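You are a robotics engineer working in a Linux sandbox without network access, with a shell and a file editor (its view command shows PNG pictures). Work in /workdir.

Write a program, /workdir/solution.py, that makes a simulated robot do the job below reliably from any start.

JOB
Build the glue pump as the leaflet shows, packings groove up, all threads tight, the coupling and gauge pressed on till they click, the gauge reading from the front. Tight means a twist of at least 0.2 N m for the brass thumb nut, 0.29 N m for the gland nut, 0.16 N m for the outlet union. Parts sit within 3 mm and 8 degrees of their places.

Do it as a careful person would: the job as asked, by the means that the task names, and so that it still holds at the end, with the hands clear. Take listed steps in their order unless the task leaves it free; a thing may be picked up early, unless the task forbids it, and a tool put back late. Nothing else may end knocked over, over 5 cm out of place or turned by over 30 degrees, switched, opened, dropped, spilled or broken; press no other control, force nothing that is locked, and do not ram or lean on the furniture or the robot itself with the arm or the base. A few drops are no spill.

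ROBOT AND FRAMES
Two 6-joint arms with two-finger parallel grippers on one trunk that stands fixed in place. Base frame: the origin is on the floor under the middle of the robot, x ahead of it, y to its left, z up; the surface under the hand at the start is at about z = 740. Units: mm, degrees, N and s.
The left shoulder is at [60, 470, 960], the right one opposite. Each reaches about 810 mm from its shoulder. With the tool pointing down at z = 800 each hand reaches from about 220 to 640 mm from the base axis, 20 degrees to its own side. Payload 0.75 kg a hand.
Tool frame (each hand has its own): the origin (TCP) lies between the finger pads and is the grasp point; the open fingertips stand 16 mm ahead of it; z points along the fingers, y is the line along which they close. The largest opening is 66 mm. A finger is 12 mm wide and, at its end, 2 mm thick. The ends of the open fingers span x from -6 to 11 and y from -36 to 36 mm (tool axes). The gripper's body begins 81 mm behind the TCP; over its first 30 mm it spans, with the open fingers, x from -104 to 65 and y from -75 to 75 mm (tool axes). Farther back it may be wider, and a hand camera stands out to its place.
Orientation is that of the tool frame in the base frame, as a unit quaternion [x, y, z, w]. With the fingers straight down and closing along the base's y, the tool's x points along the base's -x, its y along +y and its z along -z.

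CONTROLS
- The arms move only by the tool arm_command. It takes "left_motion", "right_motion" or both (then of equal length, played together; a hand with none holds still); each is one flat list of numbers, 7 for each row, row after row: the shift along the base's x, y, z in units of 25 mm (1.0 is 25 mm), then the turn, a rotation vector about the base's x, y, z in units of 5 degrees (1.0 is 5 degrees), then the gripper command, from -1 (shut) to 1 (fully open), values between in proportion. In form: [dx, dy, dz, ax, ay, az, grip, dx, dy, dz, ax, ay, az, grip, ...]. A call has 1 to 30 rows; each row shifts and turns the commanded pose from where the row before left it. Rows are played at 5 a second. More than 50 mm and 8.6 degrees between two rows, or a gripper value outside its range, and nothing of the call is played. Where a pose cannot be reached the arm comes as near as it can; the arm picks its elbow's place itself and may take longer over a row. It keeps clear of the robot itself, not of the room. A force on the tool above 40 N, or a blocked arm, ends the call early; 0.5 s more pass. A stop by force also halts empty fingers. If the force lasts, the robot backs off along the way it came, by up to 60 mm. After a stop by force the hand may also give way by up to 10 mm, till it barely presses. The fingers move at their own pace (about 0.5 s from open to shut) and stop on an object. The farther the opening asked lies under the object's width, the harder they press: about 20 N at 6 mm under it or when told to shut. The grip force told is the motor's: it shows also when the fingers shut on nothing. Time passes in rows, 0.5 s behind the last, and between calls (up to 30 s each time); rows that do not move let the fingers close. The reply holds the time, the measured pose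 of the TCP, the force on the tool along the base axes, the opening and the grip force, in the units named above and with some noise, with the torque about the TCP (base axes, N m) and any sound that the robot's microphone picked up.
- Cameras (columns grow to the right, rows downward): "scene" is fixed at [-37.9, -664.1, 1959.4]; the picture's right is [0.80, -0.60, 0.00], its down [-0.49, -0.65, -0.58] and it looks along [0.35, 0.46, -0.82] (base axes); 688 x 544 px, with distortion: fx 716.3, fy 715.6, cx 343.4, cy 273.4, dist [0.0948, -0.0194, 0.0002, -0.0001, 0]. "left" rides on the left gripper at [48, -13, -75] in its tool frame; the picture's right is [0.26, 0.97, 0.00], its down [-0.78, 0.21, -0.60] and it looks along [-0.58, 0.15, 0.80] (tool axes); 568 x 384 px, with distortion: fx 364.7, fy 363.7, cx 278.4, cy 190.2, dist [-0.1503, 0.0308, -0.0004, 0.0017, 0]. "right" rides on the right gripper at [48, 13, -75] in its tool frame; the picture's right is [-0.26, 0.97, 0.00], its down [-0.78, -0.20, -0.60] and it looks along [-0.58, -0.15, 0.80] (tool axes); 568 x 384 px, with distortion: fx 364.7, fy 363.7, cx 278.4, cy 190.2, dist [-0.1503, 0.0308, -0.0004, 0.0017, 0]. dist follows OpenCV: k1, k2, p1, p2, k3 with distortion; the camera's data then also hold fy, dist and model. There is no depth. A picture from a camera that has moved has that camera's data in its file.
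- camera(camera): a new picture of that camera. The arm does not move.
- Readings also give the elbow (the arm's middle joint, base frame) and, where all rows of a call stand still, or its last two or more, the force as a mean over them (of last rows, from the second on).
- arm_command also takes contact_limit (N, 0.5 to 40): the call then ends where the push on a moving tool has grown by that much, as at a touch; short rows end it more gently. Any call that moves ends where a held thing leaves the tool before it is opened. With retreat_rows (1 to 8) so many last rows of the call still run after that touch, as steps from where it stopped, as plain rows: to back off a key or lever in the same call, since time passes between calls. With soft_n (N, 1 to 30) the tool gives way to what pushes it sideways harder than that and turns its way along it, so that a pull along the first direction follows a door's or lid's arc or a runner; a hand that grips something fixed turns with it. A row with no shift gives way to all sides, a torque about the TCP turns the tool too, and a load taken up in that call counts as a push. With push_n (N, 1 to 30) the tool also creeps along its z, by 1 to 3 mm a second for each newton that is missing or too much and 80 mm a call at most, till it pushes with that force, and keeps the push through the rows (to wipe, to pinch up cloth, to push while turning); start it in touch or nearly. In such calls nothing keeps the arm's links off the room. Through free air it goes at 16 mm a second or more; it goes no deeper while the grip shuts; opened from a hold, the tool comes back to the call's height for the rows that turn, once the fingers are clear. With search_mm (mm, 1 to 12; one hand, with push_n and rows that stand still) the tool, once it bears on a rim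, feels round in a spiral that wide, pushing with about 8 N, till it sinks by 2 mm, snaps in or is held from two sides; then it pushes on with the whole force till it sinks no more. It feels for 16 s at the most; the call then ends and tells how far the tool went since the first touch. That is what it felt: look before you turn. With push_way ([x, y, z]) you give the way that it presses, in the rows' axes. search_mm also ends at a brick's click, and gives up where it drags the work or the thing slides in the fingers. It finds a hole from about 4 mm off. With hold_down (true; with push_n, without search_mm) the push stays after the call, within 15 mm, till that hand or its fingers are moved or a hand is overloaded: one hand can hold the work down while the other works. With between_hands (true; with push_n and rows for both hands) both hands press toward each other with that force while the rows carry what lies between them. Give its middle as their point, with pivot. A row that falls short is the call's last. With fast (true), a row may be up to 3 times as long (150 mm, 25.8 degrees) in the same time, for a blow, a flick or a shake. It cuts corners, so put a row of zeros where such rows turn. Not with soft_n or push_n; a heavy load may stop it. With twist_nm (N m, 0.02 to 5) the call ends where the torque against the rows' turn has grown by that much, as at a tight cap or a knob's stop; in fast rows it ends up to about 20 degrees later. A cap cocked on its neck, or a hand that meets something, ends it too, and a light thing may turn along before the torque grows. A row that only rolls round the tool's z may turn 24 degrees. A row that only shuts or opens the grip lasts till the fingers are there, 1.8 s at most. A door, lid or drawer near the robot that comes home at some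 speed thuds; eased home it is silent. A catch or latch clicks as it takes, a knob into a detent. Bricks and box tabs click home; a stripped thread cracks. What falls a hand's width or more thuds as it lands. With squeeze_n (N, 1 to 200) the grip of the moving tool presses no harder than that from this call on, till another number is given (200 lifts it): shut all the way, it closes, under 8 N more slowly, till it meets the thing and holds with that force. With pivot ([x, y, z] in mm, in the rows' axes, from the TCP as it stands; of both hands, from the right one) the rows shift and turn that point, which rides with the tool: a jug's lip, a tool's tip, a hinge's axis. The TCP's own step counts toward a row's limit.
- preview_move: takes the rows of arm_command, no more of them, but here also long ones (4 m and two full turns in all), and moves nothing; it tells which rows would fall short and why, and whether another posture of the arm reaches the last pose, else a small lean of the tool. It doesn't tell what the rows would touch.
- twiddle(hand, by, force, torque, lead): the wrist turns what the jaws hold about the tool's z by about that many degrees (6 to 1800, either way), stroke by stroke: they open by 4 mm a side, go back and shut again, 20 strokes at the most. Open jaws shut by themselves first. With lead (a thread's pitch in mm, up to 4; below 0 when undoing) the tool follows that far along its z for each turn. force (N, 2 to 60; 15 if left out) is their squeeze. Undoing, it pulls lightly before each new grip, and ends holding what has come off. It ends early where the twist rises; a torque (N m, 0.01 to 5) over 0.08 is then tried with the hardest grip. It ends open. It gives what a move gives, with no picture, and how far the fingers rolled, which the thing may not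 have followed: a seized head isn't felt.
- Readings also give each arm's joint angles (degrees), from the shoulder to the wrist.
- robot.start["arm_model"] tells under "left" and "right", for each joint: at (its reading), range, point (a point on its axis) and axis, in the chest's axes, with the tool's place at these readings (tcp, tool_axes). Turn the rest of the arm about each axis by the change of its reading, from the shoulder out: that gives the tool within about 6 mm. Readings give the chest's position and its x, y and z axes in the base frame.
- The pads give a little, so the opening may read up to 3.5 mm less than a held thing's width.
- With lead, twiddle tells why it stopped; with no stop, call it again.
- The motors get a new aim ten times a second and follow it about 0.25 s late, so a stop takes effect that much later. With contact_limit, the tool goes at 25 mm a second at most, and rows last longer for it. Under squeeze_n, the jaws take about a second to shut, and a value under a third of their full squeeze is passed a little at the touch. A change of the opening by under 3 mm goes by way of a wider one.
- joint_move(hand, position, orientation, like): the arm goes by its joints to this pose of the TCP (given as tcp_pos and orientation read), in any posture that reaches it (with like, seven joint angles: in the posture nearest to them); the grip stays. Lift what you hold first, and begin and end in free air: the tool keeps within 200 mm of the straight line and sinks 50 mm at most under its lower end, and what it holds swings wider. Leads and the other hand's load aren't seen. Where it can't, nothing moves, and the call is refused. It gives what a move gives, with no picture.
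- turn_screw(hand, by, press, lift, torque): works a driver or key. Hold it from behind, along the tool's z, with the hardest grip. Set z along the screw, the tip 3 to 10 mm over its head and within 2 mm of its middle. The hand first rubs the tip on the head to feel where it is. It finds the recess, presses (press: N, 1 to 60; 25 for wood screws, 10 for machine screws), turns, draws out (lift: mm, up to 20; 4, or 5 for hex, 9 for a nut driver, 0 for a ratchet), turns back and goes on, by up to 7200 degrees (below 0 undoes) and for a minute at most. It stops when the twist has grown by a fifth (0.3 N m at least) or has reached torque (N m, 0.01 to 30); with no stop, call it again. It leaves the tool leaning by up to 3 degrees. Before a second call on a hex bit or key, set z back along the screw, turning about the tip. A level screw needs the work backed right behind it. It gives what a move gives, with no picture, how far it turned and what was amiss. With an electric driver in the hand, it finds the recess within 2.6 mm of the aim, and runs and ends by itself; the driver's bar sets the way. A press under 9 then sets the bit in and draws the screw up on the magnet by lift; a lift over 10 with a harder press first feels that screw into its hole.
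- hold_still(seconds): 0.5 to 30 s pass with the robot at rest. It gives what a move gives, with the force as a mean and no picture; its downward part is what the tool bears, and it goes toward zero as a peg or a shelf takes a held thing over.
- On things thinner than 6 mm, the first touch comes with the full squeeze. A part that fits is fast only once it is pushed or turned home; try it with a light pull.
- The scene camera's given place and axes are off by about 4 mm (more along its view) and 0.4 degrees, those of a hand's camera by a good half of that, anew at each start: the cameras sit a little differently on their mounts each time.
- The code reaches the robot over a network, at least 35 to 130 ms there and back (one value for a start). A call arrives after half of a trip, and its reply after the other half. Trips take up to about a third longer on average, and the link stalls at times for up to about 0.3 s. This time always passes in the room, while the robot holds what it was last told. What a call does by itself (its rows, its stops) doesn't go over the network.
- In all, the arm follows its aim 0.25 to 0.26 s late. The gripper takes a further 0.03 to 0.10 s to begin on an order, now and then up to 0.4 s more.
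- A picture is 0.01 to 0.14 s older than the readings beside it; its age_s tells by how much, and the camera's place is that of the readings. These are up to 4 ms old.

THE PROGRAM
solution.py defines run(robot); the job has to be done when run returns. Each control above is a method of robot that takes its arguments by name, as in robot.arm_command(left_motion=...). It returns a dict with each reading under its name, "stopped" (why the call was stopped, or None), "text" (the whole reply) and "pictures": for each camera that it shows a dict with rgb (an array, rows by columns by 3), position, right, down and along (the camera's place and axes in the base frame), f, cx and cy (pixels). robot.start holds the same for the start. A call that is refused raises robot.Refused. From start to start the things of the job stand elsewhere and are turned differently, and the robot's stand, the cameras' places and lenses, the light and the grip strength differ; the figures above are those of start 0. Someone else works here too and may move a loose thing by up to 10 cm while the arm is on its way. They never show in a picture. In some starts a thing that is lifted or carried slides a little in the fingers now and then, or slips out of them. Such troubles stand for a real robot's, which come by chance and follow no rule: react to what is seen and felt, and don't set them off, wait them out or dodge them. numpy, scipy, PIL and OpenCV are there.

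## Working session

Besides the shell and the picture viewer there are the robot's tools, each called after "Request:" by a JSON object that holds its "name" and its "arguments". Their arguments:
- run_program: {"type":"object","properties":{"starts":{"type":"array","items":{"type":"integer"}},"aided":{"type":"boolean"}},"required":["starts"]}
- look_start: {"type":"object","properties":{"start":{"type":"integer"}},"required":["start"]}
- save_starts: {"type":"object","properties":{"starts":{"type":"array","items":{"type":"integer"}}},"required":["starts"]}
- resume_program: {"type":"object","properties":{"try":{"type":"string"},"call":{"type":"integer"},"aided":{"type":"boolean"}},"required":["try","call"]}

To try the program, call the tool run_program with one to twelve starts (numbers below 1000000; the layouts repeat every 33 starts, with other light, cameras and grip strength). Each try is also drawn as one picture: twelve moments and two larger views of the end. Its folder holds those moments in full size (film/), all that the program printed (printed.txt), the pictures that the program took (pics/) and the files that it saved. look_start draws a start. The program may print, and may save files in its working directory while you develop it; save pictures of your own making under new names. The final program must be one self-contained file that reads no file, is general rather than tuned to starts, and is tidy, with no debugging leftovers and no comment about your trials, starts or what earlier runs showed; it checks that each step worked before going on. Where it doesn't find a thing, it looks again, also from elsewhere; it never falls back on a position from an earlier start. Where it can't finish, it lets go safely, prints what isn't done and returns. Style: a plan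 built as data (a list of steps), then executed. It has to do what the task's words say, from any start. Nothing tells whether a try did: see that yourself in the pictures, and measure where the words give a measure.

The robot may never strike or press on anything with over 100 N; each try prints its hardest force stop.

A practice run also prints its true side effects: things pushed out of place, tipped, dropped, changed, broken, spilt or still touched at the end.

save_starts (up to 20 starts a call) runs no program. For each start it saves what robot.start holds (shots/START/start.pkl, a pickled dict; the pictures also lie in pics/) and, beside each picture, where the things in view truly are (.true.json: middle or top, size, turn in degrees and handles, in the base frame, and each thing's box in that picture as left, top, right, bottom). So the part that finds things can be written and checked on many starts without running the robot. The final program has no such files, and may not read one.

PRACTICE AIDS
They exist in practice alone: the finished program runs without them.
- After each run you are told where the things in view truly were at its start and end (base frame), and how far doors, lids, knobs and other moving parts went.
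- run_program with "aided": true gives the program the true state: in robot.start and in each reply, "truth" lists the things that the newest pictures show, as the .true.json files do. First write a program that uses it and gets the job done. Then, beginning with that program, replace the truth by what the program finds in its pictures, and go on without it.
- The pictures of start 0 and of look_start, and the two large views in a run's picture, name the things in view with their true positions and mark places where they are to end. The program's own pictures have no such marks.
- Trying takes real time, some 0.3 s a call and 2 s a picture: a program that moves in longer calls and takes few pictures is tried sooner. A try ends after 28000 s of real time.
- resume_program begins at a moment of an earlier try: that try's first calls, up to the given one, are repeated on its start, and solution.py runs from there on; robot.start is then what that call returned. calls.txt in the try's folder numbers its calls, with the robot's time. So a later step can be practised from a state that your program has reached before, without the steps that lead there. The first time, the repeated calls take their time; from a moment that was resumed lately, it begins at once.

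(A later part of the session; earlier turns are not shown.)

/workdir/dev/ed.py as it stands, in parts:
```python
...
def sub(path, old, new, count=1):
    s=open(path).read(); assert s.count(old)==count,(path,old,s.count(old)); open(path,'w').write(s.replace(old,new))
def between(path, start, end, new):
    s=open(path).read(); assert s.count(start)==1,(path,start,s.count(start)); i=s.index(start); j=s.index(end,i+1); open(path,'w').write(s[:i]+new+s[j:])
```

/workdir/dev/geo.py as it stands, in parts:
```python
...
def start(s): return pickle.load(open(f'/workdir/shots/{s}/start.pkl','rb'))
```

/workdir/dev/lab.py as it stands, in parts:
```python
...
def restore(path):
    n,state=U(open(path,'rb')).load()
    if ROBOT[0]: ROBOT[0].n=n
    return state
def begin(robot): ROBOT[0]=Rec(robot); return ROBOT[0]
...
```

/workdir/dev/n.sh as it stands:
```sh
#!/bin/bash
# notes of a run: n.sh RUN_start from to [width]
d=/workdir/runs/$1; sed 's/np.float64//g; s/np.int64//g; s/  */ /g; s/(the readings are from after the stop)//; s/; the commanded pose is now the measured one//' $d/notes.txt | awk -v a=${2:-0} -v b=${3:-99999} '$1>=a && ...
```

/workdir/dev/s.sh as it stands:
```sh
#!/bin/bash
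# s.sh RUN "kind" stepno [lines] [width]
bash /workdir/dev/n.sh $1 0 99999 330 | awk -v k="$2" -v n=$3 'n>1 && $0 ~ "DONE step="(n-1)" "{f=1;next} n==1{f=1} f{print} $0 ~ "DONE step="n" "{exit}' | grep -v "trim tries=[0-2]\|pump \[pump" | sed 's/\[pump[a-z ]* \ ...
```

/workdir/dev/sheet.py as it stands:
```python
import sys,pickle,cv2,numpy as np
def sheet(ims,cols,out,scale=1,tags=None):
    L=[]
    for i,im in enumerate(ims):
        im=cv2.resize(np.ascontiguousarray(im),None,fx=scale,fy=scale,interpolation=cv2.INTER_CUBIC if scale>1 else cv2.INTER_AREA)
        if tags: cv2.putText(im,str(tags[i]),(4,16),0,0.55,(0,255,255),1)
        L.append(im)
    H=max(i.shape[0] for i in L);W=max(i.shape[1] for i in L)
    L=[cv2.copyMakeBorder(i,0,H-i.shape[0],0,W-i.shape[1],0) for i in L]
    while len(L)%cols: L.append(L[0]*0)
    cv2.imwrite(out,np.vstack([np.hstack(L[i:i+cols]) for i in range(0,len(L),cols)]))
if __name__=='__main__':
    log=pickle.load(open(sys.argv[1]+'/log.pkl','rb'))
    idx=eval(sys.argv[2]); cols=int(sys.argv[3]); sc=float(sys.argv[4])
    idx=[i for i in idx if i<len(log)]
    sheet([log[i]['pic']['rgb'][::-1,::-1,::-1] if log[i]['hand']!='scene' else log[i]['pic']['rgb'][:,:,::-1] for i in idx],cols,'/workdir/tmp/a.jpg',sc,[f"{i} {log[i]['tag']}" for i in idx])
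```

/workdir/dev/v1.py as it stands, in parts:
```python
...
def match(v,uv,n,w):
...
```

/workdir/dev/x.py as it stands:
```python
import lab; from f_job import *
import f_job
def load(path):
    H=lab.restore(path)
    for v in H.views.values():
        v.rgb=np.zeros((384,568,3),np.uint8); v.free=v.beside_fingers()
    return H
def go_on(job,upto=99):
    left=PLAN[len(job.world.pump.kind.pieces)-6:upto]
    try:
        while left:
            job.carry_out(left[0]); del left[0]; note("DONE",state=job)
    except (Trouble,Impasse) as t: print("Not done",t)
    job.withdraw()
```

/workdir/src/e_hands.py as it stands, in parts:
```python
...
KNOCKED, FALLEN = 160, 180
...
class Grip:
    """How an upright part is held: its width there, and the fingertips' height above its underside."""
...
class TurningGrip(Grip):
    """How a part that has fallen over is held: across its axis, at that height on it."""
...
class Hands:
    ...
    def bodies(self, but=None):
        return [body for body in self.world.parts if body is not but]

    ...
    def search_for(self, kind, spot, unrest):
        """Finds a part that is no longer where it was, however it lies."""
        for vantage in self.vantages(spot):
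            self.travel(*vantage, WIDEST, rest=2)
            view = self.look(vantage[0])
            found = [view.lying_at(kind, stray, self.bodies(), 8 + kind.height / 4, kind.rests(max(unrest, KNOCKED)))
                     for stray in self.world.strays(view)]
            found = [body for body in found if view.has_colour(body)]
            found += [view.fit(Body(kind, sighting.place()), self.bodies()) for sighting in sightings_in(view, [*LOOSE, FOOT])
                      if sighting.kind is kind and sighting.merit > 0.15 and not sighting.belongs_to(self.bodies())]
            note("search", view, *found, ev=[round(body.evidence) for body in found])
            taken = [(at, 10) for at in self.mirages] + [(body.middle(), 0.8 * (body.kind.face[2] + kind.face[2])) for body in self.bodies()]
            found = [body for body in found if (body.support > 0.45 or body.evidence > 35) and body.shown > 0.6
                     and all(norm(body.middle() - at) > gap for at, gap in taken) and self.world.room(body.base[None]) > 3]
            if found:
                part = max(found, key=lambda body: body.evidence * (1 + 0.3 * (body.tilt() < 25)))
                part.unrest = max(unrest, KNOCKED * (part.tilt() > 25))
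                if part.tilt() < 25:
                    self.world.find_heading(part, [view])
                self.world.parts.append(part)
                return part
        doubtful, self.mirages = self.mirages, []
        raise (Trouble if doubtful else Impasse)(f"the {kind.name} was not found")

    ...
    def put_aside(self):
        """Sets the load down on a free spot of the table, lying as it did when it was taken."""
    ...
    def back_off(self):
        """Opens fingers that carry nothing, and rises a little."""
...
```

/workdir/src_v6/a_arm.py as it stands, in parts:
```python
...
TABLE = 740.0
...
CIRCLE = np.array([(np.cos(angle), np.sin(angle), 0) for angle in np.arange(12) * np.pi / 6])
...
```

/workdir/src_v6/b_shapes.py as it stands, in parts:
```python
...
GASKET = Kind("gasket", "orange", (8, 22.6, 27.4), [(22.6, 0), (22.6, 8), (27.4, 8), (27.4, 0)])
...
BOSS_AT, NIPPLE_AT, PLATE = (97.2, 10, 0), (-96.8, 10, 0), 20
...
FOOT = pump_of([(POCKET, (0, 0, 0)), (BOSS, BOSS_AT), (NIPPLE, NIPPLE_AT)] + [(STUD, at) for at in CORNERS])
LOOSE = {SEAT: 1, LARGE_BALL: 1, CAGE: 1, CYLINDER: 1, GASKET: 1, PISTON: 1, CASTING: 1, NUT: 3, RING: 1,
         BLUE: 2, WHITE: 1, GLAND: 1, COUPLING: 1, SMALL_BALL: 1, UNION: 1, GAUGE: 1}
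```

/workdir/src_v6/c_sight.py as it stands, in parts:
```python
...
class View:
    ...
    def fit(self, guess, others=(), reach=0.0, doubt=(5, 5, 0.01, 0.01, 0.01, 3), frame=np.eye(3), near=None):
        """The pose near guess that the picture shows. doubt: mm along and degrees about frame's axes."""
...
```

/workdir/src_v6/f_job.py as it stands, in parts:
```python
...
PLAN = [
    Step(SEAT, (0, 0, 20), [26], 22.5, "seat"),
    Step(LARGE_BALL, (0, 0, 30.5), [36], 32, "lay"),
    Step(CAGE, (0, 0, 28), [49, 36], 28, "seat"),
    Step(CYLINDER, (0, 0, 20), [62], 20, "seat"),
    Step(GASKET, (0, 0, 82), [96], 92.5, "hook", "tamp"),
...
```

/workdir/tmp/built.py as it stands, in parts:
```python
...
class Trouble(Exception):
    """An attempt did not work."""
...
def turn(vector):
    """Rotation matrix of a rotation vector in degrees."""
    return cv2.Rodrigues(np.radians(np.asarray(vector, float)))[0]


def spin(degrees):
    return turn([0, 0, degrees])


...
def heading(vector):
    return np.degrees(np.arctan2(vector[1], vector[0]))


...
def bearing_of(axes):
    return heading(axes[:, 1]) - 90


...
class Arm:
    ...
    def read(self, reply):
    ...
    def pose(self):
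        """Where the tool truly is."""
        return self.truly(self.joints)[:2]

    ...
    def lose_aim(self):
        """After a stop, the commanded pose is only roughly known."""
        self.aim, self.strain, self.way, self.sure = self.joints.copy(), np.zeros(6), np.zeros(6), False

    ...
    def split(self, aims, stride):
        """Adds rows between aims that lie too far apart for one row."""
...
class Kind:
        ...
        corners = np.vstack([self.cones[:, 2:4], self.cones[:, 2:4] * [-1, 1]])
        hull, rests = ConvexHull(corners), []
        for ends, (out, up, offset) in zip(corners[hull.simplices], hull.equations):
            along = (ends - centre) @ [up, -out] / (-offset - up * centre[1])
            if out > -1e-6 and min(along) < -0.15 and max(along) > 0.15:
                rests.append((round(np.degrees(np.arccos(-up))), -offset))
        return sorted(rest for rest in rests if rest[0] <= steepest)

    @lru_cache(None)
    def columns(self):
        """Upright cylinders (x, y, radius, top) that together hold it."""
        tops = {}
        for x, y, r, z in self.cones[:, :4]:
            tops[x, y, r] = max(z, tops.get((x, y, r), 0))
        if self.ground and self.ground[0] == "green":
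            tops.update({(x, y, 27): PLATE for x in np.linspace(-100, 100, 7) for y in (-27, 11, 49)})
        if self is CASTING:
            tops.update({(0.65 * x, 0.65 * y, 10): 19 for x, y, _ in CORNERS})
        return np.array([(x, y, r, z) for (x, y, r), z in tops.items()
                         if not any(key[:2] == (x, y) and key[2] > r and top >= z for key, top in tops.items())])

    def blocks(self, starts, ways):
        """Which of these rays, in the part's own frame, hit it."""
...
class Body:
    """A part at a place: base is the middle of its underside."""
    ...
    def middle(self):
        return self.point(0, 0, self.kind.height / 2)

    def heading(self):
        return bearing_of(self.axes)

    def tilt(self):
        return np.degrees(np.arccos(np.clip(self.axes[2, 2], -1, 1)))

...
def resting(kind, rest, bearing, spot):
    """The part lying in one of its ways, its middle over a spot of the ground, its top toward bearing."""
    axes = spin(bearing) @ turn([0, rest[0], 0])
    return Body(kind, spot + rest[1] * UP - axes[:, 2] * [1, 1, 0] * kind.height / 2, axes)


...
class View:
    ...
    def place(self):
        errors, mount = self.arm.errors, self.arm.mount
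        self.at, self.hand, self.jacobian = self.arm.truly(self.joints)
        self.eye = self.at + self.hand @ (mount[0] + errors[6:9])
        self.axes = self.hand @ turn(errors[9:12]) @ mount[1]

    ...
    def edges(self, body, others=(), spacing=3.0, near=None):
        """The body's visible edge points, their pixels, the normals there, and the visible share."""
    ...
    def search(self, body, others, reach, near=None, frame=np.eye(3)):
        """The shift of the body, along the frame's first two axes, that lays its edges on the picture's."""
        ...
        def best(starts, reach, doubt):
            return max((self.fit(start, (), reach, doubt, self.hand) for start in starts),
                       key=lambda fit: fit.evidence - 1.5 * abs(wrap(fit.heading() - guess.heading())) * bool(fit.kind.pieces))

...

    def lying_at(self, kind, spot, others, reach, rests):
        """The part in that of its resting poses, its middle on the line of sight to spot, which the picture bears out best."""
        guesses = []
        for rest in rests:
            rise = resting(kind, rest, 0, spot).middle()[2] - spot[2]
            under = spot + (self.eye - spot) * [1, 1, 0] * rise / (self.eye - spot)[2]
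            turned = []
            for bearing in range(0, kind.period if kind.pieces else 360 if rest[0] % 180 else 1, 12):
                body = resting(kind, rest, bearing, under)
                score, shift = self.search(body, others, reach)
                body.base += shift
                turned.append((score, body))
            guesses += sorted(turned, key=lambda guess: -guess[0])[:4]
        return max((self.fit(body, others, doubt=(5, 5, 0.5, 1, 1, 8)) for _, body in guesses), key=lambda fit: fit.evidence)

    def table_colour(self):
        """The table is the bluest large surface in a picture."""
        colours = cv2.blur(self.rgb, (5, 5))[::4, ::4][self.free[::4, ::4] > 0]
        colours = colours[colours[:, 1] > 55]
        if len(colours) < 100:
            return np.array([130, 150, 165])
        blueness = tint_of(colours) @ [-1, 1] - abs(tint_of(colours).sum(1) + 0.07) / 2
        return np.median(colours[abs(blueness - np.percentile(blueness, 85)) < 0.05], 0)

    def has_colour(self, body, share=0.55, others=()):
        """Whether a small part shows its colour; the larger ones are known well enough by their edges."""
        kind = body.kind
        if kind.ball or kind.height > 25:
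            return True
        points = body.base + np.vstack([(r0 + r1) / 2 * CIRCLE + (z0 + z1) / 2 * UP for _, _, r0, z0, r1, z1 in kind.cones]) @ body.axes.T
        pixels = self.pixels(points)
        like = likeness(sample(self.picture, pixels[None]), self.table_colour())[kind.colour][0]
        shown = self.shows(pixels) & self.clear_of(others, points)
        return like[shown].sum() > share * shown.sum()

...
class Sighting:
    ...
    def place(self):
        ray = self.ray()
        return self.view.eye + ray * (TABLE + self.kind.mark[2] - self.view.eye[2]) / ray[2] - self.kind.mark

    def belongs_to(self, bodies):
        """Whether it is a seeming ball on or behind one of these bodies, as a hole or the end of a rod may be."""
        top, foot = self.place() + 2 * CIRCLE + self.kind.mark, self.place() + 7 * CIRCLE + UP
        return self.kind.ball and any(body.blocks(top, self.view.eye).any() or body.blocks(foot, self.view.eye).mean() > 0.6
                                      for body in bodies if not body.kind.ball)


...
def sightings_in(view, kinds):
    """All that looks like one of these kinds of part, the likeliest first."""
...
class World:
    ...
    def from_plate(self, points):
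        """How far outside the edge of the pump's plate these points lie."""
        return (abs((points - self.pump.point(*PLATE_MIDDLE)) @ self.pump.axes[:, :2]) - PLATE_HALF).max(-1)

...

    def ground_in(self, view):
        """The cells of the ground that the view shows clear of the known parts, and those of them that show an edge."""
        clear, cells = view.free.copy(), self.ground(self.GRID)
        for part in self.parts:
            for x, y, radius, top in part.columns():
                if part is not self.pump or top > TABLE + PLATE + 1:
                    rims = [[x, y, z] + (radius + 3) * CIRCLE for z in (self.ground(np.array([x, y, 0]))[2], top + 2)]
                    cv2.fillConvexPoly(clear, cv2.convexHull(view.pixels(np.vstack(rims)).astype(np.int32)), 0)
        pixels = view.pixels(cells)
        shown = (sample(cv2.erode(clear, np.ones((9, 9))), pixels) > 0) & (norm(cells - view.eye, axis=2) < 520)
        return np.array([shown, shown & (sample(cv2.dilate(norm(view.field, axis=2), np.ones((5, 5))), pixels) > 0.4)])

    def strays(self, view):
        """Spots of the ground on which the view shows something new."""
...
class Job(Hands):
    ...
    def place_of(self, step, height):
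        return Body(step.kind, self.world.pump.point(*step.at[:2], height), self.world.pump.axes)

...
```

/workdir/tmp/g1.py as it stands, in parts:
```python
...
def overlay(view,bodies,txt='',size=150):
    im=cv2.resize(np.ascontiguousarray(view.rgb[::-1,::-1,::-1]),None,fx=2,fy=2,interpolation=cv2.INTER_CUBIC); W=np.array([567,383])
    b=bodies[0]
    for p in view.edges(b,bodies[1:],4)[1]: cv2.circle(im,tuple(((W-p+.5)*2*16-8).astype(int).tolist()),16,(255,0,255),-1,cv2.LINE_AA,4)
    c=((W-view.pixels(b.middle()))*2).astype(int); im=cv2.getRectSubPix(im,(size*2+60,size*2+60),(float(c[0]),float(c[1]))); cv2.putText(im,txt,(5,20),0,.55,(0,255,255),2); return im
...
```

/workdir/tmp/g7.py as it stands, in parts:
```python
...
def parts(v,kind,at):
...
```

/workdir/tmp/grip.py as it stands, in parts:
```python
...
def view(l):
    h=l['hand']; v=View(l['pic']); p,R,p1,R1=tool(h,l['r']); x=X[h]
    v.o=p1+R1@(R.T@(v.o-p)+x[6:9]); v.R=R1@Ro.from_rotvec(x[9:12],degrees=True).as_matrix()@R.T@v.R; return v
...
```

```bash
cd /workdir; bash dev/s.sh 039_start61 x 3 30 200; echo; bash dev/s.sh 039_start61 x 5 40 200; echo; grep -B6 -A3 "40 N" runs/039_start44/notes.txt | sed 's/  */ /g' | cut -c1-220; echo; bash dev/s.sh 039_start66 x 7 14 200;echo;  bash dev/s.sh 039_start68 x 7 40 200
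```

```text
112 plan kind=ball cage arm=left lean=22 cost=20.69 relay=None
115 pick s0.60 v1.00 moved=[ 0.3 -0.0 -0.0] yaw=-0.00 tilt=0.00 truth=cage(416,441,17 t0 y-77) #10
119 descend tries=2 owed=0.92 miss=[ 0.4 0.1 -0.5]
120 grip opening=36.10 force=32.70 miss=[ 0.4 0.1 -0.5]
124 held s0.68 v0.71 moved=[-0.6 -0.6 0.6] tilt=[-0.1 0.2 0.3] #11
127 descend tries=2 owed=-0.09 miss=[-0.1 0.8 -0.8]
132 trim tries=5 miss=[0.2 0.2]
132 hover d=[-0.4 0.0 -0.8] F=[ 2.8 -2.4 2.6] op=35.90
133 sunk d=[ 0.2 0.8 -1.1] F=[ 2.1 -3.6 4.0] op=35.90
135 wiggled d=[ -4.4 3.9 -12.5] F=[-13.3 14.4 2.3] op=35.90
138 descend tries=2 owed=2.41 miss=[0.4 0.2 0.2]
146 trim tries=7 miss=[-0.7 -0.8]
146 hover d=[ 0.7 -1.9 1.7] F=[-3.3 2.8 2.5] op=35.90
147 sunk d=[ 1.2 -2.5 1.6] F=[-11.5 11.3 5.8] op=35.90
149 wiggled d=[-2.4 2.9 -6.2] F=[ 2.0 -5.2 4.8] op=35.90
150 push d=[-2.2 2.7 1.5] F=[-0.9 -0.5 9.4] op=35.90
157 inspect s0.61 v1.00 Ps0.00 d=[-0.2 -0.9 3.6] tilt=3.10 yaw=0.03 =cage(455,17,45 t0 y120) #14
157 TROUBLE why=it sits too high
161 refind Ps0.66 moved=[-0.3 -0.8 0.1] yaw=-0.03 #15
161 plan kind=ball cage arm=left lean=22 cost=16.38 relay=None
163 pick s0.50 v1.00 moved=[-1.1 2.6 -0.0] yaw=-85.00 tilt=0.00 truth=cage(455,17,45 t0 y120) #16
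167 descend tries=2 owed=-1.06 miss=[-1.0 0.5 -2.0]
168 grip opening=35.90 force=33.50 miss=[-1.0 0.5 -2.0]
173 held s0.71 v0.72 moved=[-0.6 -0.9 2.3] tilt=[ 0.2 0.0 -0.8] #17
177 descend tries=3 owed=2.29 miss=[ 0.3 -0.2 0.4]
177 hover d=[ 1.0 -1.0 4.4] F=[0.2 0.3 1.3] op=35.90
178 sunk d=[-2.2 2.0 -5.7] F=[-5.6 6.1 3.1] op=35.90
179 descend tries=1 owed=-1.01 miss=[ 0.3 -0.7 -1.0]
187 trim tries=7 miss=[ 0.1 -0.9]
187 hover d=[ 1.9 -1.3 1.4] F=[-0.8 1.3 2.9] op=35.90

235 plan kind=gasket arm=left lean=-12 cost=14.27 relay=None
237 pick s0.68 v1.00 moved=[ 0.5 -0.4 -0.0] yaw=-0.00 tilt=0.00 truth=gasket(472,293,4 t0 y-61) #28
240 descend tries=1 owed=-0.67 miss=[-1.9 -0.1 0.5]
241 grip opening=4.60 force=5.10 miss=[-1.9 -0.1 0.5]
245 held s0.69 v0.46 moved=[ 1.2 -0.0 -0.7] tilt=[-2.7 6.2 -2.4] #29
249 TROUBLE why=the left hand does not reach [458.0 40.0 857.0]
254 held s0.63 v0.46 moved=[ 1.2 0.2 -0.5] tilt=[ 1.6 12.7 -0.6] #31
254 TROUBLE why=the left hand does not reach [440.0 40.0 874.0]
258 descend tries=2 owed=-0.36 miss=[-1.4 0.9 -0.1]
263 refind Ps0.66 moved=[-0.1 -0.2 -0.2] yaw=0.07 #33
263 plan kind=gasket arm=left lean=15 cost=17.34 relay=None
266 pick s0.61 v1.00 moved=[-1.4 -0.1 -0.0] yaw=10.00 tilt=0.00 truth=gasket(456,362,4 t0 y-45) #34
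269 descend tries=1 owed=-0.93 miss=[-0.9 0.0 0.0]
270 grip opening=3.40 force=7.20 miss=[-0.9 0.0 0.0]
273 held s0.54 v0.48 moved=[-2.7 1.6 3.8] tilt=[-3.3 -0.0 3.4] #35
276 descend tries=2 owed=4.06 miss=[-0.3 0.7 -0.9]
276 hover d=[ 2.4 2.0 -0.6] F=[ 2.7 -2.4 5.0] op=3.60
277 hook out=[ 0.9 0.4 -0.1] d=[-2.5 -1.3 6.6] F=[ 23.1 -21.7 -2.4] op=3.60
278 hook out=[ 0.9 0.4 -0.1] d=[-1.8 -1.2 -0.0] F=[ 14.2 -14.7 -4.2] op=3.40
280 wiggled d=[ 1.3 -1.2 -10.4] F=[-12.1 12.3 1.5] op=4.00
287 inspect s0.69 v0.87 Ps0.00 d=[ 0.1 -0.4 9.5] tilt=16.97 yaw=85.13 =gasket(455,16,94 t18 y-136) #38
292 trim tries=4 miss=[-0.1 0.2]
294 descend tries=2 owed=5.27 miss=[-0.6 0.6 0.3]
295 tamp arm=left lean=20.31 out=[ 1.0 -0.2 0.0] top=[21.4 -3.6 10.4] stroke=[ 3.0 -0.5 -11.4] went=[ 3.9 -2.4 -3.3] F=[-15.8, 15.1, 7.0]
300 inspect s0.71 v0.77 Ps0.00 d=[-0.1 0.0 8.0] tilt=8.73 yaw=-0.04 =gasket(455,15,93 t16 y-135) #40
303 descend tries=1 owed=-1.26 miss=[-0.1 1.3 0.3]
304 tamp arm=left lean=13.75 out=[0.3 1.0 0.0] top=[ 6.7 22.5 5.7] stroke=[ 0.9 2.9 -8.7] went=[ 1.5 2.4 -9.0] F=[2.7, -3.3, 5.4]
309 inspect s0.69 v0.85 Ps0.00 d=[-0.0 -0.4 9.2] tilt=16.70 yaw=84.22 =gasket(456,16,94 t17 y-143) #42
313 descend tries=2 owed=4.64 miss=[-0.7 0.5 -0.4]
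314 tamp arm=left lean=20.75 out=[ 0.2 -1.0 0.0] top=[ 4.8 -21.5 10.0] stroke=[ 0.7 -2.9 -14.0] went=[ 2.9 -4.6 -7.1] F=[-7.6, 9.9, 6.9]
320 inspect s0.79 v0.65 Ps0.00 d=[ 0.5 -0.1 1.2] tilt=2.01 yaw=85.15 =gasket(456,15,86 t0 y-138) #44
322 inspect s0.78 v0.64 Ps0.00 d=[ 0.5 -0.1 1.1] tilt=1.54 yaw=0.02 =gasket(456,15,86 t0 y-138) #46
322 DONE step=5 clock=660.10

674 stroke turned=1310.88 stopped=False op=25.20 d=[ 0.0 -1.3 -1.0] c=[-0.2 -0.1 -6.7] tw=0.08
679 stroke turned=1401.25 stopped=False op=25.20 d=[0.0 0.1 0.2] c=[-0.4 0.0 -7.0] tw=0.08
683 stroke turned=1491.43 stopped=False op=25.20 d=[0.0 0.2 0.2] c=[-0.2 0.2 -7.3] tw=0.09
687 stroke turned=1582.08 stopped=False op=25.20 d=[-0.0 0.0 -0.0] c=[-0.4 -0.0 -7.6] tw=0.03
691 stroke turned=1672.75 stopped=False op=25.20 d=[ 0.0 0.2 -0.4] c=[-0.1 -0.0 -7.9] tw=0.07
695 stroke turned=1763.59 stopped=False op=25.60 d=[ 0.0 -0.2 -0.6] c=[-0.4 -0.2 -8.2] tw=0.07
697 TROUBLE why=the left arm was stopped: stopped in row 4 (left hand): the force on the tool passed its limit at 40 N (the readings are from after the stop); the commanded pose is now the measured one
702 refind [pump foot [476.7 81.7 740.0] s0.60 v0.96] moved=[-1.0 0.7 0.4] yaw=0.24 #63
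702 strokes cost=94.09 arm=right lean=36 first=90 last=10
705 pump [pump foot [476.7 80.0 738.7] s0.60 v0.65] [thumb nut [461.3 25.7 848.2] s0.00 v0.00] whole=0.57 local=[ 0.1 -0.1 -0.1] moved=[ 0.0 -1.6 -1.3] yaw=0.16 #64

251 plan kind=top casting arm=left lean=22 cost=32.03 relay=None
253 pick s0.63 v1.00 moved=[-0.4 -0.1 0.0] yaw=-122.02 tilt=0.00 truth=casting(653,418,21 t0 y-122) #34
258 descend tries=2 owed=1.90 miss=[ 0.3 -0.4 -0.6]
259 TROUBLE why=the left fingers are shut on nothing
265 refind Ps0.59 moved=[ 0.3 -0.1 1.0] yaw=0.08 #35
265 plan kind=top casting arm=left lean=29 cost=40.82 relay=None
269 pick s0.10 v1.00 moved=[-11.3 0.2 0.0] yaw=-151.50 tilt=0.00 truth= #36
271 search s0.68 v0.88 [top casting [571.9 372.6 740.0] s0.67 v0.88] ev=[138, 134] #37
271 plan kind=top casting arm=left lean=22 cost=32.45 relay=None
273 pick s0.64 v1.00 moved=[-0.6 0.1 -0.0] yaw=-118.13 tilt=0.00 truth=casting(586,363,21 t0 y-118) #38
276 descend tries=1 owed=-2.58 miss=[-2.6 -0.4 -0.6]
277 grip opening=35.00 force=25.50 miss=[-2.6 -0.4 -0.6]
281 held s0.66 v0.56 moved=[-1.4 1.6 0.5] tilt=[ 0.6 -0.1 -0.3] #39
283 descend tries=1 owed=-1.84 miss=[-0.5 0.9 -0.0]

223 plan kind=top casting arm=left lean=15 cost=14.29 relay=None
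226 pick s0.43 v1.00 moved=[ 1.2 -0.5 -0.0] yaw=-117.82 tilt=0.00 truth=casting(645,483,21 t0 y2) #32
232 descend tries=3 owed=3.82 miss=[0.3 0.1 0.1]
233 TROUBLE why=the left fingers are shut on nothing
240 refind Ps0.56 moved=[0.8 0.2 0.4] yaw=-0.16 #33
240 plan kind=top casting arm=left lean=-12 cost=24.54 relay=None
242 pick s0.09 v1.00 moved=[-3.1 -5.6 -0.0] yaw=-112.60 tilt=0.00 truth= #34
244 search s0.55 v0.93 [top casting [584.9 549.9 740.0] s0.55 v0.93] ev=[89, 88] #35
244 plan kind=top casting arm=left lean=0 cost=4.70 relay=None
246 pick s0.50 v1.00 moved=[ 0.4 -0.7 -0.0] yaw=2.93 tilt=0.00 truth=casting(583,561,21 t0 y3) #36
249 descend tries=2 owed=-1.30 miss=[-1.3 0.4 0.1]
250 grip opening=34.70 force=32.20 miss=[-1.3 0.4 0.1]
254 held s0.53 v0.74 moved=[-0.1 0.8 2.1] tilt=[-0.4 0.2 -0.8] #37
257 descend tries=2 owed=1.43 miss=[-0.1 -0.6 -0.0]
258 hover d=[ 0.4 -0.7 3.9] F=[-8.5 6.9 -3.3] op=34.70
259 sunk d=[-0.7 0.4 -8.3] F=[-12.3 10.4 -4.0] op=34.70
262 descend tries=2 owed=-2.94 miss=[-0.2 0.8 -1.3]
263 hover d=[ 0.5 -0.4 2.3] F=[-4.7 4.7 1.8] op=34.30
264 sunk d=[ 1.1 -0.8 -0.5] F=[-5.1 4.4 7.6] op=34.30
266 wiggled d=[-0.5 0.3 -5.2] F=[-8.3 7.9 -1.8] op=34.30
268 wiggled d=[ -0.6 0.4 -11.2] F=[-3.7 2.9 0.8] op=34.30
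269 down d=[ 1.5 -1.0 10.2] F=[ 12.4 -11.3 3.3] op=34.30
270 push d=[ 1.5 -1.0 10.1] F=[-9.3 7.6 6.9] op=34.30
272 wiggled d=[ 0.2 -0.0 5.4] F=[-2.9 1.7 0.0] op=34.30
273 TROUBLE why=it did not go right down
279 descend tries=2 owed=-0.57 miss=[-2.5 -0.3 -1.3]
283 refind Ps0.59 moved=[0.0 0.1 0.5] yaw=-0.00 #39
283 plan kind=top casting arm=left lean=8 cost=6.10 relay=None
285 pick s0.52 v0.98 moved=[-2.6 -0.5 -0.0] yaw=-56.11 tilt=0.00 truth=casting(539,615,21 t0 y-56) #40
290 descend tries=2 owed=2.39 miss=[-0.6 -1.0 0.1]
291 grip opening=34.70 force=31.80 miss=[-0.6 -1.0 0.1]
295 held s0.53 v0.49 moved=[-0.9 1.0 5.4] tilt=[-0.4 -0.2 -3.9] #41
298 descend tries=2 owed=0.13 miss=[-0.5 1.0 -0.1]
299 hover d=[ 0.6 -0.2 2.4] F=[ 2.3 -1.8 2.9] op=34.30
300 sunk d=[-0.3 0.4 -9.6] F=[-7.6 7.1 -2.7] op=34.30
303 descend tries=2 owed=0.91 miss=[-1.0 0.2 -1.2]
307 trim tries=4 miss=[ 0.1 -0.2]
307 hover d=[-0.0 0.1 0.4] F=[-6.3 6.8 0.0] op=34.30
308 sunk d=[ 0.3 -0.6 -5.2] F=[-5.0 5.2 1.0] op=34.30
310 wiggled d=[ -0.1 -0.3 -12.8] F=[-6.7 7.1 -1.4] op=34.30
```

```bash
cd /workdir; cat > tmp/k3.py <<'E'
import re,glob,collections,numpy as np
R=collections.defaultdict(list)
for f in glob.glob('/workdir/runs/03[89]*/notes.txt'):
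    for l in open(f):
        m=re.match(r'\d+ held \[([a-z ]+) \[.*?\] s([\d.]+) v([\d.]+)\] moved=\[(.*?)\] tilt=\[(.*?)\] #(\d+)',l)
        if m: R[m[1]].append((float(m[2]),np.linalg.norm(np.array(m[4].split(),float)),np.linalg.norm(np.array(m[5].split(),float)[:2]),f.split('/')[3][4:]+'#'+m[6]))
for k,r in R.items():
    print(k,len(r),'low:',[(a,d) for a,b,c,d in sorted(r)[:4]],'\n     tilt:',[(round(c),d) for a,b,c,d in sorted(r,key=lambda x:-x[2])[:3]],'moved:',[(round(b),d) for a,b,c,d in sorted(r,key=lambda x:-x[1])[:3]])
E
python3 tmp/k3.py
```

```text
valve seat 24 low: [(0.61, 'start68#2'), (0.61, 'start23#2'), (0.62, 'start25#2'), (0.63, 'start39#2')] 
     tilt: [(3, 'start84#3'), (2, 'start7#2'), (2, 'start25#2')] moved: [(3, 'start20#2'), (3, 'start23#2'), (2, 'start7#2')]
ball cage 23 low: [(0.49, 'start7#11'), (0.59, 'start56#11'), (0.6, 'start25#11'), (0.6, 'start68#11')] 
     tilt: [(3, 'start7#11'), (1, 'start30#11'), (1, 'start22#11')] moved: [(3, 'start61#17'), (2, 'start68#11'), (2, 'start39#11')]
cylinder 21 low: [(0.44, 'start49#20'), (0.53, 'start64#18'), (0.53, 'start68#16'), (0.54, 'start66#16')] 
     tilt: [(1, 'start44#18'), (1, 'start61#24'), (1, 'start84#17')] moved: [(4, 'start66#16'), (3, 'start84#17'), (2, 'start68#16')]
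gasket 23 low: [(0.47, 'start64#23'), (0.51, 'start49#26'), (0.52, 'start90#21'), (0.54, 'start68#21')] 
     tilt: [(13, 'start61#31'), (7, 'start61#29'), (3, 'start61#35')] moved: [(5, 'start61#35'), (5, 'start90#21'), (3, 'start64#23')]
piston 21 low: [(0.57, 'start15#28'), (0.64, 'start84#29'), (0.66, 'start23#30'), (0.67, 'start64#30')] 
     tilt: [(3, 'start61#48'), (1, 'start15#28'), (1, 'start25#30')] moved: [(2, 'start84#29'), (2, 'start25#30'), (2, 'start68#28')]
top casting 33 low: [(0.27, 'start23#43'), (0.3, 'start49#43'), (0.33, 'start49#39'), (0.36, 'start25#49')] 
     tilt: [(15, 'start23#37'), (4, 'start30#33'), (3, 'start23#43')] moved: [(6, 'start68#41'), (4, 'start23#43'), (3, 'start23#37')]
thumb nut 63 low: [(0.58, 'start44#50'), (0.59, 'start84#39'), (0.61, 'start32#48'), (0.61, 'start23#61')] 
     tilt: [(2, 'start44#50'), (2, 'start39#58'), (2, 'start15#47')] moved: [(4, 'start44#41'), (3, 'start44#50'), (2, 'start25#70')]
support ring 22 low: [(0.29, 'start84#79'), (0.41, 'start84#81'), (0.5, 'start66#71'), (0.51, 'start68#77')] 
     tilt: [(38, 'start84#81'), (28, 'start84#79'), (3, 'start21#72')] moved: [(13, 'start84#81'), (5, 'start44#72'), (5, 'start64#80')]
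blue packing 42 low: [(0.33, 'start68#82'), (0.34, 'start61#101'), (0.34, 'start61#91'), (0.38, 'start64#85')] 
     tilt: [(5, 'start66#86'), (5, 'start66#76'), (3, 'start64#95')] moved: [(5, 'start44#89'), (4, 'start17#76'), (4, 'start44#77')]
white packing 22 low: [(0.49, 'start66#81'), (0.5, 'start61#96'), (0.51, 'start25#100'), (0.52, 'start49#85')] 
     tilt: [(11, 'start84#99'), (2, 'start22#90'), (2, 'start17#82')] moved: [(6, 'start84#99'), (4, 'start44#83'), (3, 'start39#80')]
gland nut 21 low: [(0.59, 'start25#112'), (0.6, 'start32#90'), (0.6, 'start17#94'), (0.61, 'start7#92')] 
     tilt: [(1, 'start44#94'), (1, 'start39#94'), (1, 'start21#96')] moved: [(4, 'start44#94'), (2, 'start39#94'), (2, 'start62#91')]
coupling 21 low: [(0.67, 'start64#109'), (0.68, 'start61#115'), (0.68, 'start44#104'), (0.69, 'start49#104')] 
     tilt: [(2, 'start64#109'), (1, 'start20#197'), (1, 'start49#104')] moved: [(4, 'start44#104'), (3, 'start20#197'), (3, 'start7#102')]
outlet union 24 low: [(0.52, 'start56#107'), (0.52, 'start58#50'), (0.53, 'start32#115'), (0.55, 'start84#132')] 
     tilt: [(1, 'start49#116'), (1, 'start29#85'), (1, 'start90#114')] moved: [(3, 'start29#85'), (3, 'start17#116'), (2, 'start49#116')]
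gauge 25 low: [(0.59, 'start39#127'), (0.6, 'start56#117'), (0.62, 'start25#144'), (0.62, 'start82#156')] 
     tilt: [(2, 'start62#122'), (1, 'start56#117'), (1, 'start61#137')] moved: [(3, 'start44#126'), (2, 'start20#218'), (2, 'start82#156')]
```

```bash
cd /workdir; cat > tmp/e1.py <<'E'
import sys; sys.path.insert(0,'dev'); from ed import *
between(C,'    def lying_at(self, kind, spot','    def table_colour','')
sub(B,'''    @lru_cache(None)
    def columns(self):''','''    @lru_cache(None)
    def rims(self):
        """Points all over it."""
        return np.vstack([[x, y, z] + r * CIRCLE for x, y, *ends in self.cones for r, z in np.linspace(ends[:2], ends[2:], 6)])

    @lru_cache(None)
    def columns(self):''')
sub(W,'''    def ground_in(self, view):''','''    def rests_at(self, kind, spot, unrest):
        """The ways (tilt, height, play in the tilt) in which a part may lie there: on the table, on the plate, or propped on its edge."""
        edge = self.from_plate(spot) / (max(kind.radius, kind.height / 2) + 20)
        rests = [(tilt, height + rise, 0) for tilt, height in kind.rests(unrest) for rise in [0] * int(edge > -1) + [PLATE] * int(edge < 1)]
        if abs(edge) < 1 and not (kind.ball or kind.pieces):
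            rests += [(tilt, -(kind.rims() @ turn([0, tilt, 0])[2]).min(), 8) for tilt in (20, 45, 68, 112, 135, 160)
                      if tilt < (60 if kind is GASKET else unrest)]
        return rests

    def bears(self, body, slack):
        """Whether the table and the pump's plate would bear a body that lies so."""
        points = body.base + body.kind.rims() @ body.axes.T
        gap = np.maximum(self.from_plate(points), points[:, 2] - TABLE - PLATE).min()
        steady = any(abs(tilt - body.tilt()) < 6 for tilt, _ in body.kind.rests())
        if points[:, 2].min() > TABLE + PLATE / 2:
            return steady and self.from_plate(body.middle()) < slack
        return -slack < gap and (steady or gap < slack)

    def lying_at(self, view, kind, spot, others, reach, unrest):
        """The part in that of its resting poses, its middle on the line of sight to spot, which the picture bears out best."""
        fits, sight = [], view.eye - spot
        for *rest, play in self.rests_at(kind, spot, unrest):
            guesses = []
            for bearing in range(0, kind.period if kind.pieces else 360 if rest[0] % 180 else 1, 12):
                body = resting(kind, rest, bearing, np.r_[spot[:2], TABLE])
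                body.base += sight * [1, 1, 0] * (body.middle() - spot)[2] / sight[2]
                score, shift = view.search(body, others, reach)
                body.base += shift
                guesses += [(score, body)] * int(self.bears(body, 10))
            fits += [view.fit(body, others, doubt=(5, 5, 0.5 + play / 3, 1 + play, 1 + play, 8))
                     for _, body in sorted(guesses, key=lambda guess: -guess[0])[:4]]
        return max((fit for fit in fits if self.bears(fit, 6)), key=lambda fit: fit.evidence, default=Body(kind, spot))

    def ground_in(self, view):''')
sub(H,'''            found = [view.lying_at(kind, stray, self.bodies(), 8 + kind.height / 4, kind.rests(max(unrest, KNOCKED)))
                     for stray in self.world.strays(view)]
            found = [body for body in found if view.has_colour(body)]
            found += [view.fit(Body(kind, sighting.place()), self.bodies()) for sighting in sightings_in(view, [*LOOSE, FOOT])
                      if sighting.kind is kind and sighting.merit > 0.15 and not sighting.belongs_to(self.bodies())]
''','''            found = [self.world.lying_at(view, kind, stray, self.bodies(), 8 + kind.height / 4, max(unrest, KNOCKED))
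                     for stray in self.world.strays(view)]
            found = [body for body in found if view.has_colour(body)]
            found += [self.world.lying_at(view, kind, sighting.place(), self.bodies(), 4, 0) for sighting in sightings_in(view, [*LOOSE, FOOT])
                      if sighting.kind is kind and sighting.merit > 0.15 and not sighting.belongs_to(self.bodies())]
''')
E
cat dev/ed.py; grep -n "lying_at" -r src dev/*.py | grep -v pyc
```

```text
W='/workdir/src/d_world.py'; H='/workdir/src/e_hands.py'; A='/workdir/src/a_arm.py'; J='/workdir/src/f_job.py'; B='/workdir/src/b_shapes.py'; C='/workdir/src/c_sight.py'
def sub(path, old, new, count=1):
    s=open(path).read(); assert s.count(old)==count,(path,old,s.count(old)); open(path,'w').write(s.replace(old,new))
def between(path, start, end, new):
    s=open(path).read(); assert s.count(start)==1,(path,start,s.count(start)); i=s.index(start); j=s.index(end,i+1); open(path,'w').write(s[:i]+new+s[j:])
src/e_hands.py:346:            found = [view.lying_at(kind, stray, self.bodies(), 8 + kind.height / 4, kind.rests(max(unrest, KNOCKED)))
src/e_hands.py:376:            seen = view.lying_at(kind, spot, self.bodies(part), 10, kind.rests(part.unrest))
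src/c_sight.py:179:    def lying_at(self, kind, spot, others, reach, rests):grep: src/__pycache__/c_sight.cpython-313.pyc: binary file matches
grep: src/__pycache__/e_hands.cpython-313.pyc: binary file matches
```

```bash
cd /workdir; cat >> tmp/e1.py <<'E'
sub(H,'self.world.lying_at(view, kind, sighting.place(), self.bodies(), 4, 0) for sighting in sightings_in(view, [*LOOSE, FOOT])\n                      if sighting.kind',
 'self.world.lying_at(view, kind, Body(kind, sighting.place()).middle(), self.bodies(), 4, 0)\n                      for sighting in sightings_in(view, [*LOOSE, FOOT])\n                      if sighting.kind')
between(H,'        if len(kind.rests(part.unrest)) > 1:','        if kind is GAUGE and seen.tilt() < 25:','''        if part.unrest and not (kind.ball or kind.pieces):
            lying = self.world.lying_at(view, kind, part.middle(), self.bodies(part), 10, part.unrest)
            if not 25 < lying.tilt() < 160:
                lying.axes = lying.axes @ spin((part.heading() - lying.heading()) * np.sign(lying.axes[2, 2]))
            seen = max(seen, lying, key=lambda body: body.evidence)
''')
sub(H,'CYLINDER: Grip(44, 65)','CYLINDER: Grip(44, 66.5)')
sub(H,'TURNING_GRIPS.update({CYLINDER: TurningGrip(47.5, 38, 18), PISTON: TurningGrip(12, 36), NUT: TurningGrip(27, 10),\n                      COUPLING',
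 'TURNING_GRIPS.update({CAGE: TurningGrip(37, 6), CYLINDER: TurningGrip(47.5, 38, 18), PISTON: TurningGrip(12, 36), NUT: TurningGrip(27, 10),\n                      COUPLING')
sub(H,'''        if seen.support > 0.33:
            held.base''','''        if axes[:, 2] @ held.axes[:, 2] < np.cos(np.radians(20 + 3 * self.failures)):
            self.put_aside()
            raise Trouble("it has swung round in the fingers")
        if seen.support > 0.33:
            held.base''')
sub(H,'''        facing = part.heading() + bearing - bearing_of(take)
''','''        facing, part.unrest = part.heading() + bearing - bearing_of(take), max(part.unrest, KNOCKED)
''')
sub(J,'''            if sunken:
                return seen if seen.support > 0.62 and view.has_colour(seen) else self.place_of(step, step.at[2])
            least = (0.48 if step.kind.ball else 0.34) - 0.01 * self.failures
            if seen.support > (least if view.has_colour(seen, 0.25, [pump]) else 0.6):
                return seen
''','''            home, least = self.place_of(step, step.at[2]), (0.48 if step.kind.ball else 0.34) - 0.01 * self.failures
            if sunken and view.has_colour(home, 0.25, [pump]):
                return seen if seen.support > 0.62 and view.has_colour(seen) else home
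            if seen.support > (least if view.has_colour(seen, 0.25, [pump]) else 0.6) + 0.15 * sunken:
                return seen
''')
E
python3 tmp/e1.py && cat > tmp/k4.py <<'E'
import sys; sys.path[:0]=['/workdir/tmp']
from g1 import *
import x
def world_at(run,k): return lab.restore(f'/workdir/runs/{run}/cp_{k}.pkl')
ims=[]
for run,k,kind,ns,unrest in [('039_start58',3,CYLINDER,[19,20,21,22,23,24,26],180),('039_start84',10,RING,[71,72,73,77],180),('039_start82',2,CAGE,[14,35],180),('039_start64',7,NUT,[42,46,47],180),('039_start84',18,GAUGE,[141],180)]:
    job=world_at(run,k); w=job.world
    own=min((p for p in w.parts if p.kind is kind),key=lambda p:norm(p.base[:2]-[368,-12])); w.parts.remove(own)
    for n in ns:
        t,v,bs=pickle.load(open(f'/workdir/runs/{run}/ov/{n:03d}.pkl','rb')); t0=time.time()
        found=[w.lying_at(v,kind,s,w.parts,8+kind.height/4,unrest) for s in w.strays(v)]
        found=[b for b in found if v.has_colour(b)]
        found+=[w.lying_at(v,kind,Body(kind,s.place()).middle(),w.parts,4,0) for s in sightings_in(v,[*LOOSE,FOOT]) if s.kind is kind and s.merit>.15]
        print(run,n,[f'{b.middle()} t{b.tilt():.0f} s{b.support:.2f} v{b.shown:.2f} e{b.evidence:.0f}' for b in found],round(time.time()-t0))
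        if found: ims.append(overlay(v,[max(found,key=lambda b:b.evidence)],f'{run[4:]} {n}',110))
sheet(ims,6,'/workdir/tmp/a.jpg',1)
E
timeout 550 python3 tmp/k4.py
```

```text
039_start58 19 ['[387.4 273.1 766.1] t88 s0.44 v1.00 e32', '[421.6 214.8 786.2] t88 s0.29 v0.96 e-1', '[415.9 198.9 785.7] t87 s0.31 v0.90 e1', '[529.2  99.6 765.9] t88 s0.34 v0.55 e4'] 10
039_start58 20 ['[396.1 249.4 774.8] t68 s0.55 v1.00 e60', '[405.3 256.1 783.1] t137 s0.27 v1.00 e-4', '[462.4  17.5 775.4] t111 s0.43 v0.86 e9'] 9
039_start58 21 ['[397.1 249.5 776.1] t66 s0.67 v1.00 e38', '[419.1 209.7 785.5] t87 s0.27 v0.88 e-3', '[483.6 323.6 783.0] t40 s0.34 v1.00 e5', '[544.9 364.6 765.6] t87 s0.26 v0.80 e-4'] 9
039_start58 22 ['[397.3 256.4 775.5] t66 s0.53 v1.00 e22', '[419.1 269.4 770.7] t105 s0.40 v1.00 e12', '[428.4 207.6 785.7] t87 s0.28 v0.82 e-1', '[505.5 316.2 765.5] t87 s0.27 v0.55 e-2', '[541.8 149.6 765.9] t88 s0.50 v0.49 e15'] 11
039_start58 23 ['[396.5 249.5 776.3] t67 s0.54 v0.92 e52', '[411.2 212.2 785.5] t87 s0.30 v0.90 e0', '[ 492.3 -135.0  778.0] t0 s0.33 v0.44 e2'] 6
039_start58 24 ['[635.0 -69.7 765.3] t87 s0.46 v1.00 e15', '[ 525.7 -146.5  765.6] t87 s0.20 v1.00 e-9'] 2
039_start58 26 ['[396.5 249.6 776.8] t68 s0.70 v0.79 e33', '[464.3 243.6 785.5] t87 s0.40 v0.55 e6', '[503.9  55.9 765.6] t87 s0.31 v0.39 e1'] 7
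039_start84 71 [] 2
039_start84 72 [] 2
039_start84 73 ['[370.7  77.7 764.0] t0 s0.52 v1.00 e19', '[370.6  77.7 764.0] t0 s0.52 v1.00 e19'] 4
039_start84 77 ['[370.4  77.4 764.0] t0 s0.53 v1.00 e20', '[370.4  77.5 764.0] t0 s0.54 v1.00 e20'] 4
039_start82 14 ['[366.2 -10.5 758.5] t90 s0.60 v1.00 e39', '[ 489.2 -145.6  778.5] t90 s0.33 v1.00 e2', '[ 430.9 -118.8  778.5] t90 s0.33 v1.00 e3', '[361.8  -5.5 757.0] t0 s0.35 v1.00 e7'] 5
039_start82 35 ['[565.6  38.2 764.4] t69 s0.41 v1.00 e14', '[ 518.2 -183.5  764.3] t39 s0.63 v1.00 e30', '[ 470.5 -181.6  764.1] t39 s0.47 v0.89 e14', '[547.1  42.0 778.5] t90 s0.32 v1.00 e2'] 8
039_start64 42 ['[381.0  31.8 747.5] t180 s0.70 v1.00 e33', '[379.7  30.0 747.5] t0 s0.77 v1.00 e27'] 5
039_start64 46 [] 4
039_start64 47 ['[378.2  25.4 747.5] t0 s0.76 v0.85 e23', '[ 606.7 -136.9  747.5] t0 s0.79 v0.95 e21', '[378.2  25.4 747.5] t0 s0.76 v0.85 e23'] 3
039_start84 141 ['[ 494.6 -298.6  758.2] t55 s0.61 v1.00 e51', '[ 526.4 -518.1  758.2] t54 s0.31 v0.97 e1'] 2
```

View /workdir/tmp/a.jpg

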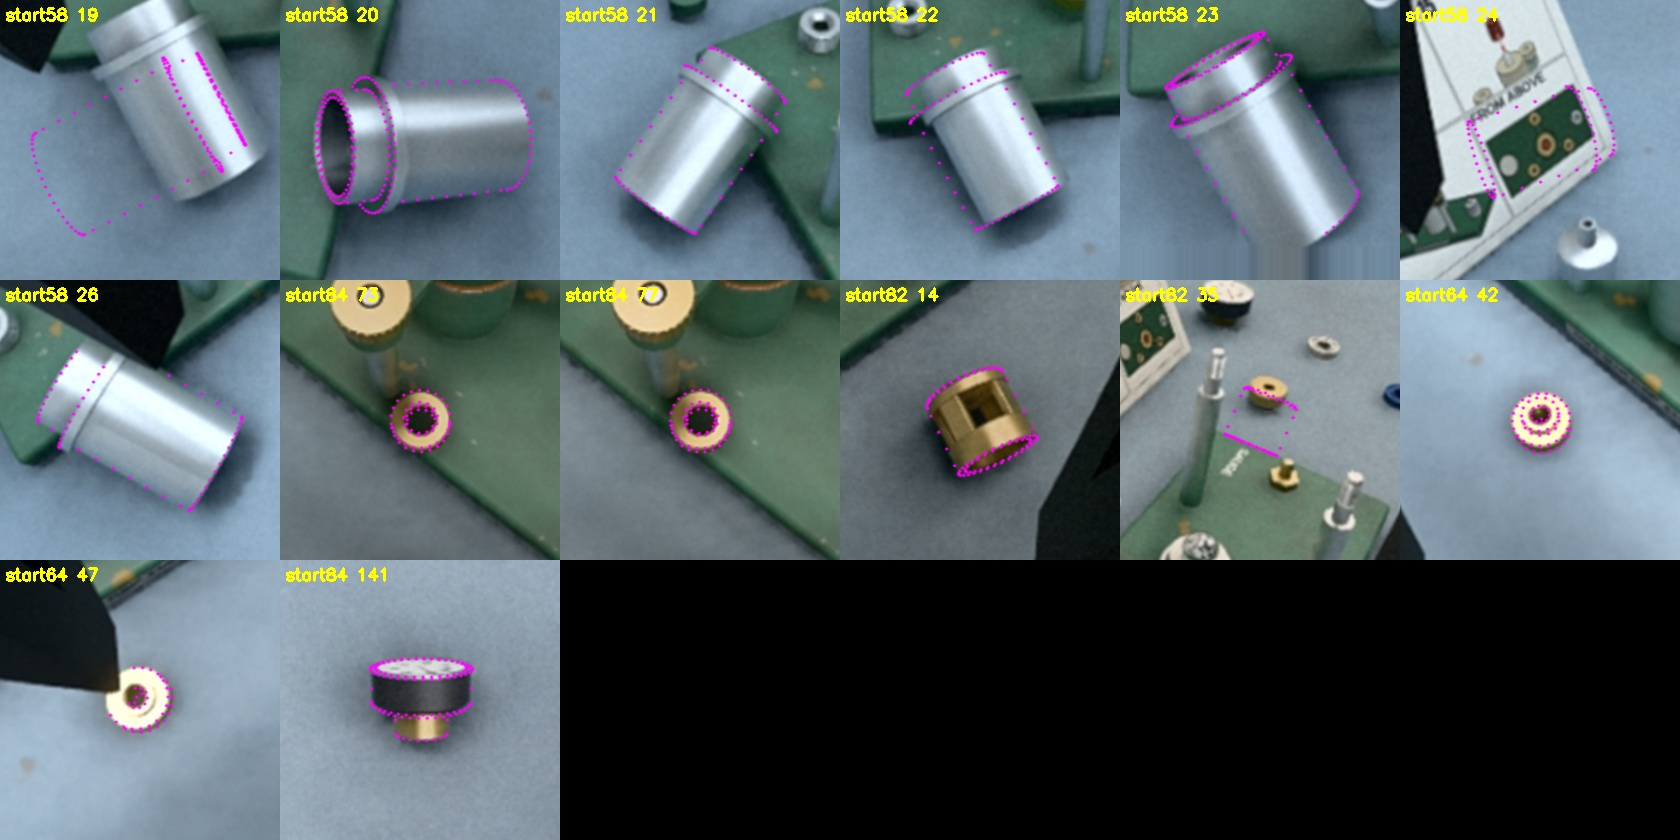

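```bash
cd /workdir; python3 - <<'E'
import sys; sys.path.insert(0,'dev'); from ed import *
sub(C,'''        """Whether a small part shows its colour; the larger ones are known well enough by their edges."""
        kind = body.kind
        if kind.ball or kind.height > 25:''','''        """Whether a small or brass part shows its colour; the others are known well enough by their edges."""
        kind = body.kind
        if kind.ball or kind.height > 25 and kind.colour != "brass":''')
E
cat >> dev/x.py <<'E'
def after_slip(robot,run,k,arm,at,upto,near=None):
    lab.begin(robot); job=load(f'/workdir/runs/{run}/cp_{k}.pkl'); step=PLAN[k]
    for a in job.arms: a.read(robot.start); a.lose_aim(); a.grip=a.opening
    job.active=job.arms[arm]; job.active.grip=0
    job.world.parts.remove(min((p for p in job.world.parts if p.kind is step.kind),key=lambda p:norm(p.base[:2]-(near or at[:2]))))
    job.lost_at=job.active.pose()[0]; job.back_off(); go_on(job,upto)
E
cat > solution.py <<'E'
import sys; sys.path[:0]=['/workdir/dev','/workdir/src']
import x
def run(robot):
    if robot.start['clock']<330: x.after_slip(robot,'039_start58',3,0,(300,250),4)
    else: x.after_slip(robot,'039_start82',2,1,(384,401),3)
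E
sed -n '155p' runs/039_start58/calls.txt; sed -n '164p' runs/039_start82/calls.txt
```

```text
155 296.1 s arm_command
164 348.4 s arm_command
```

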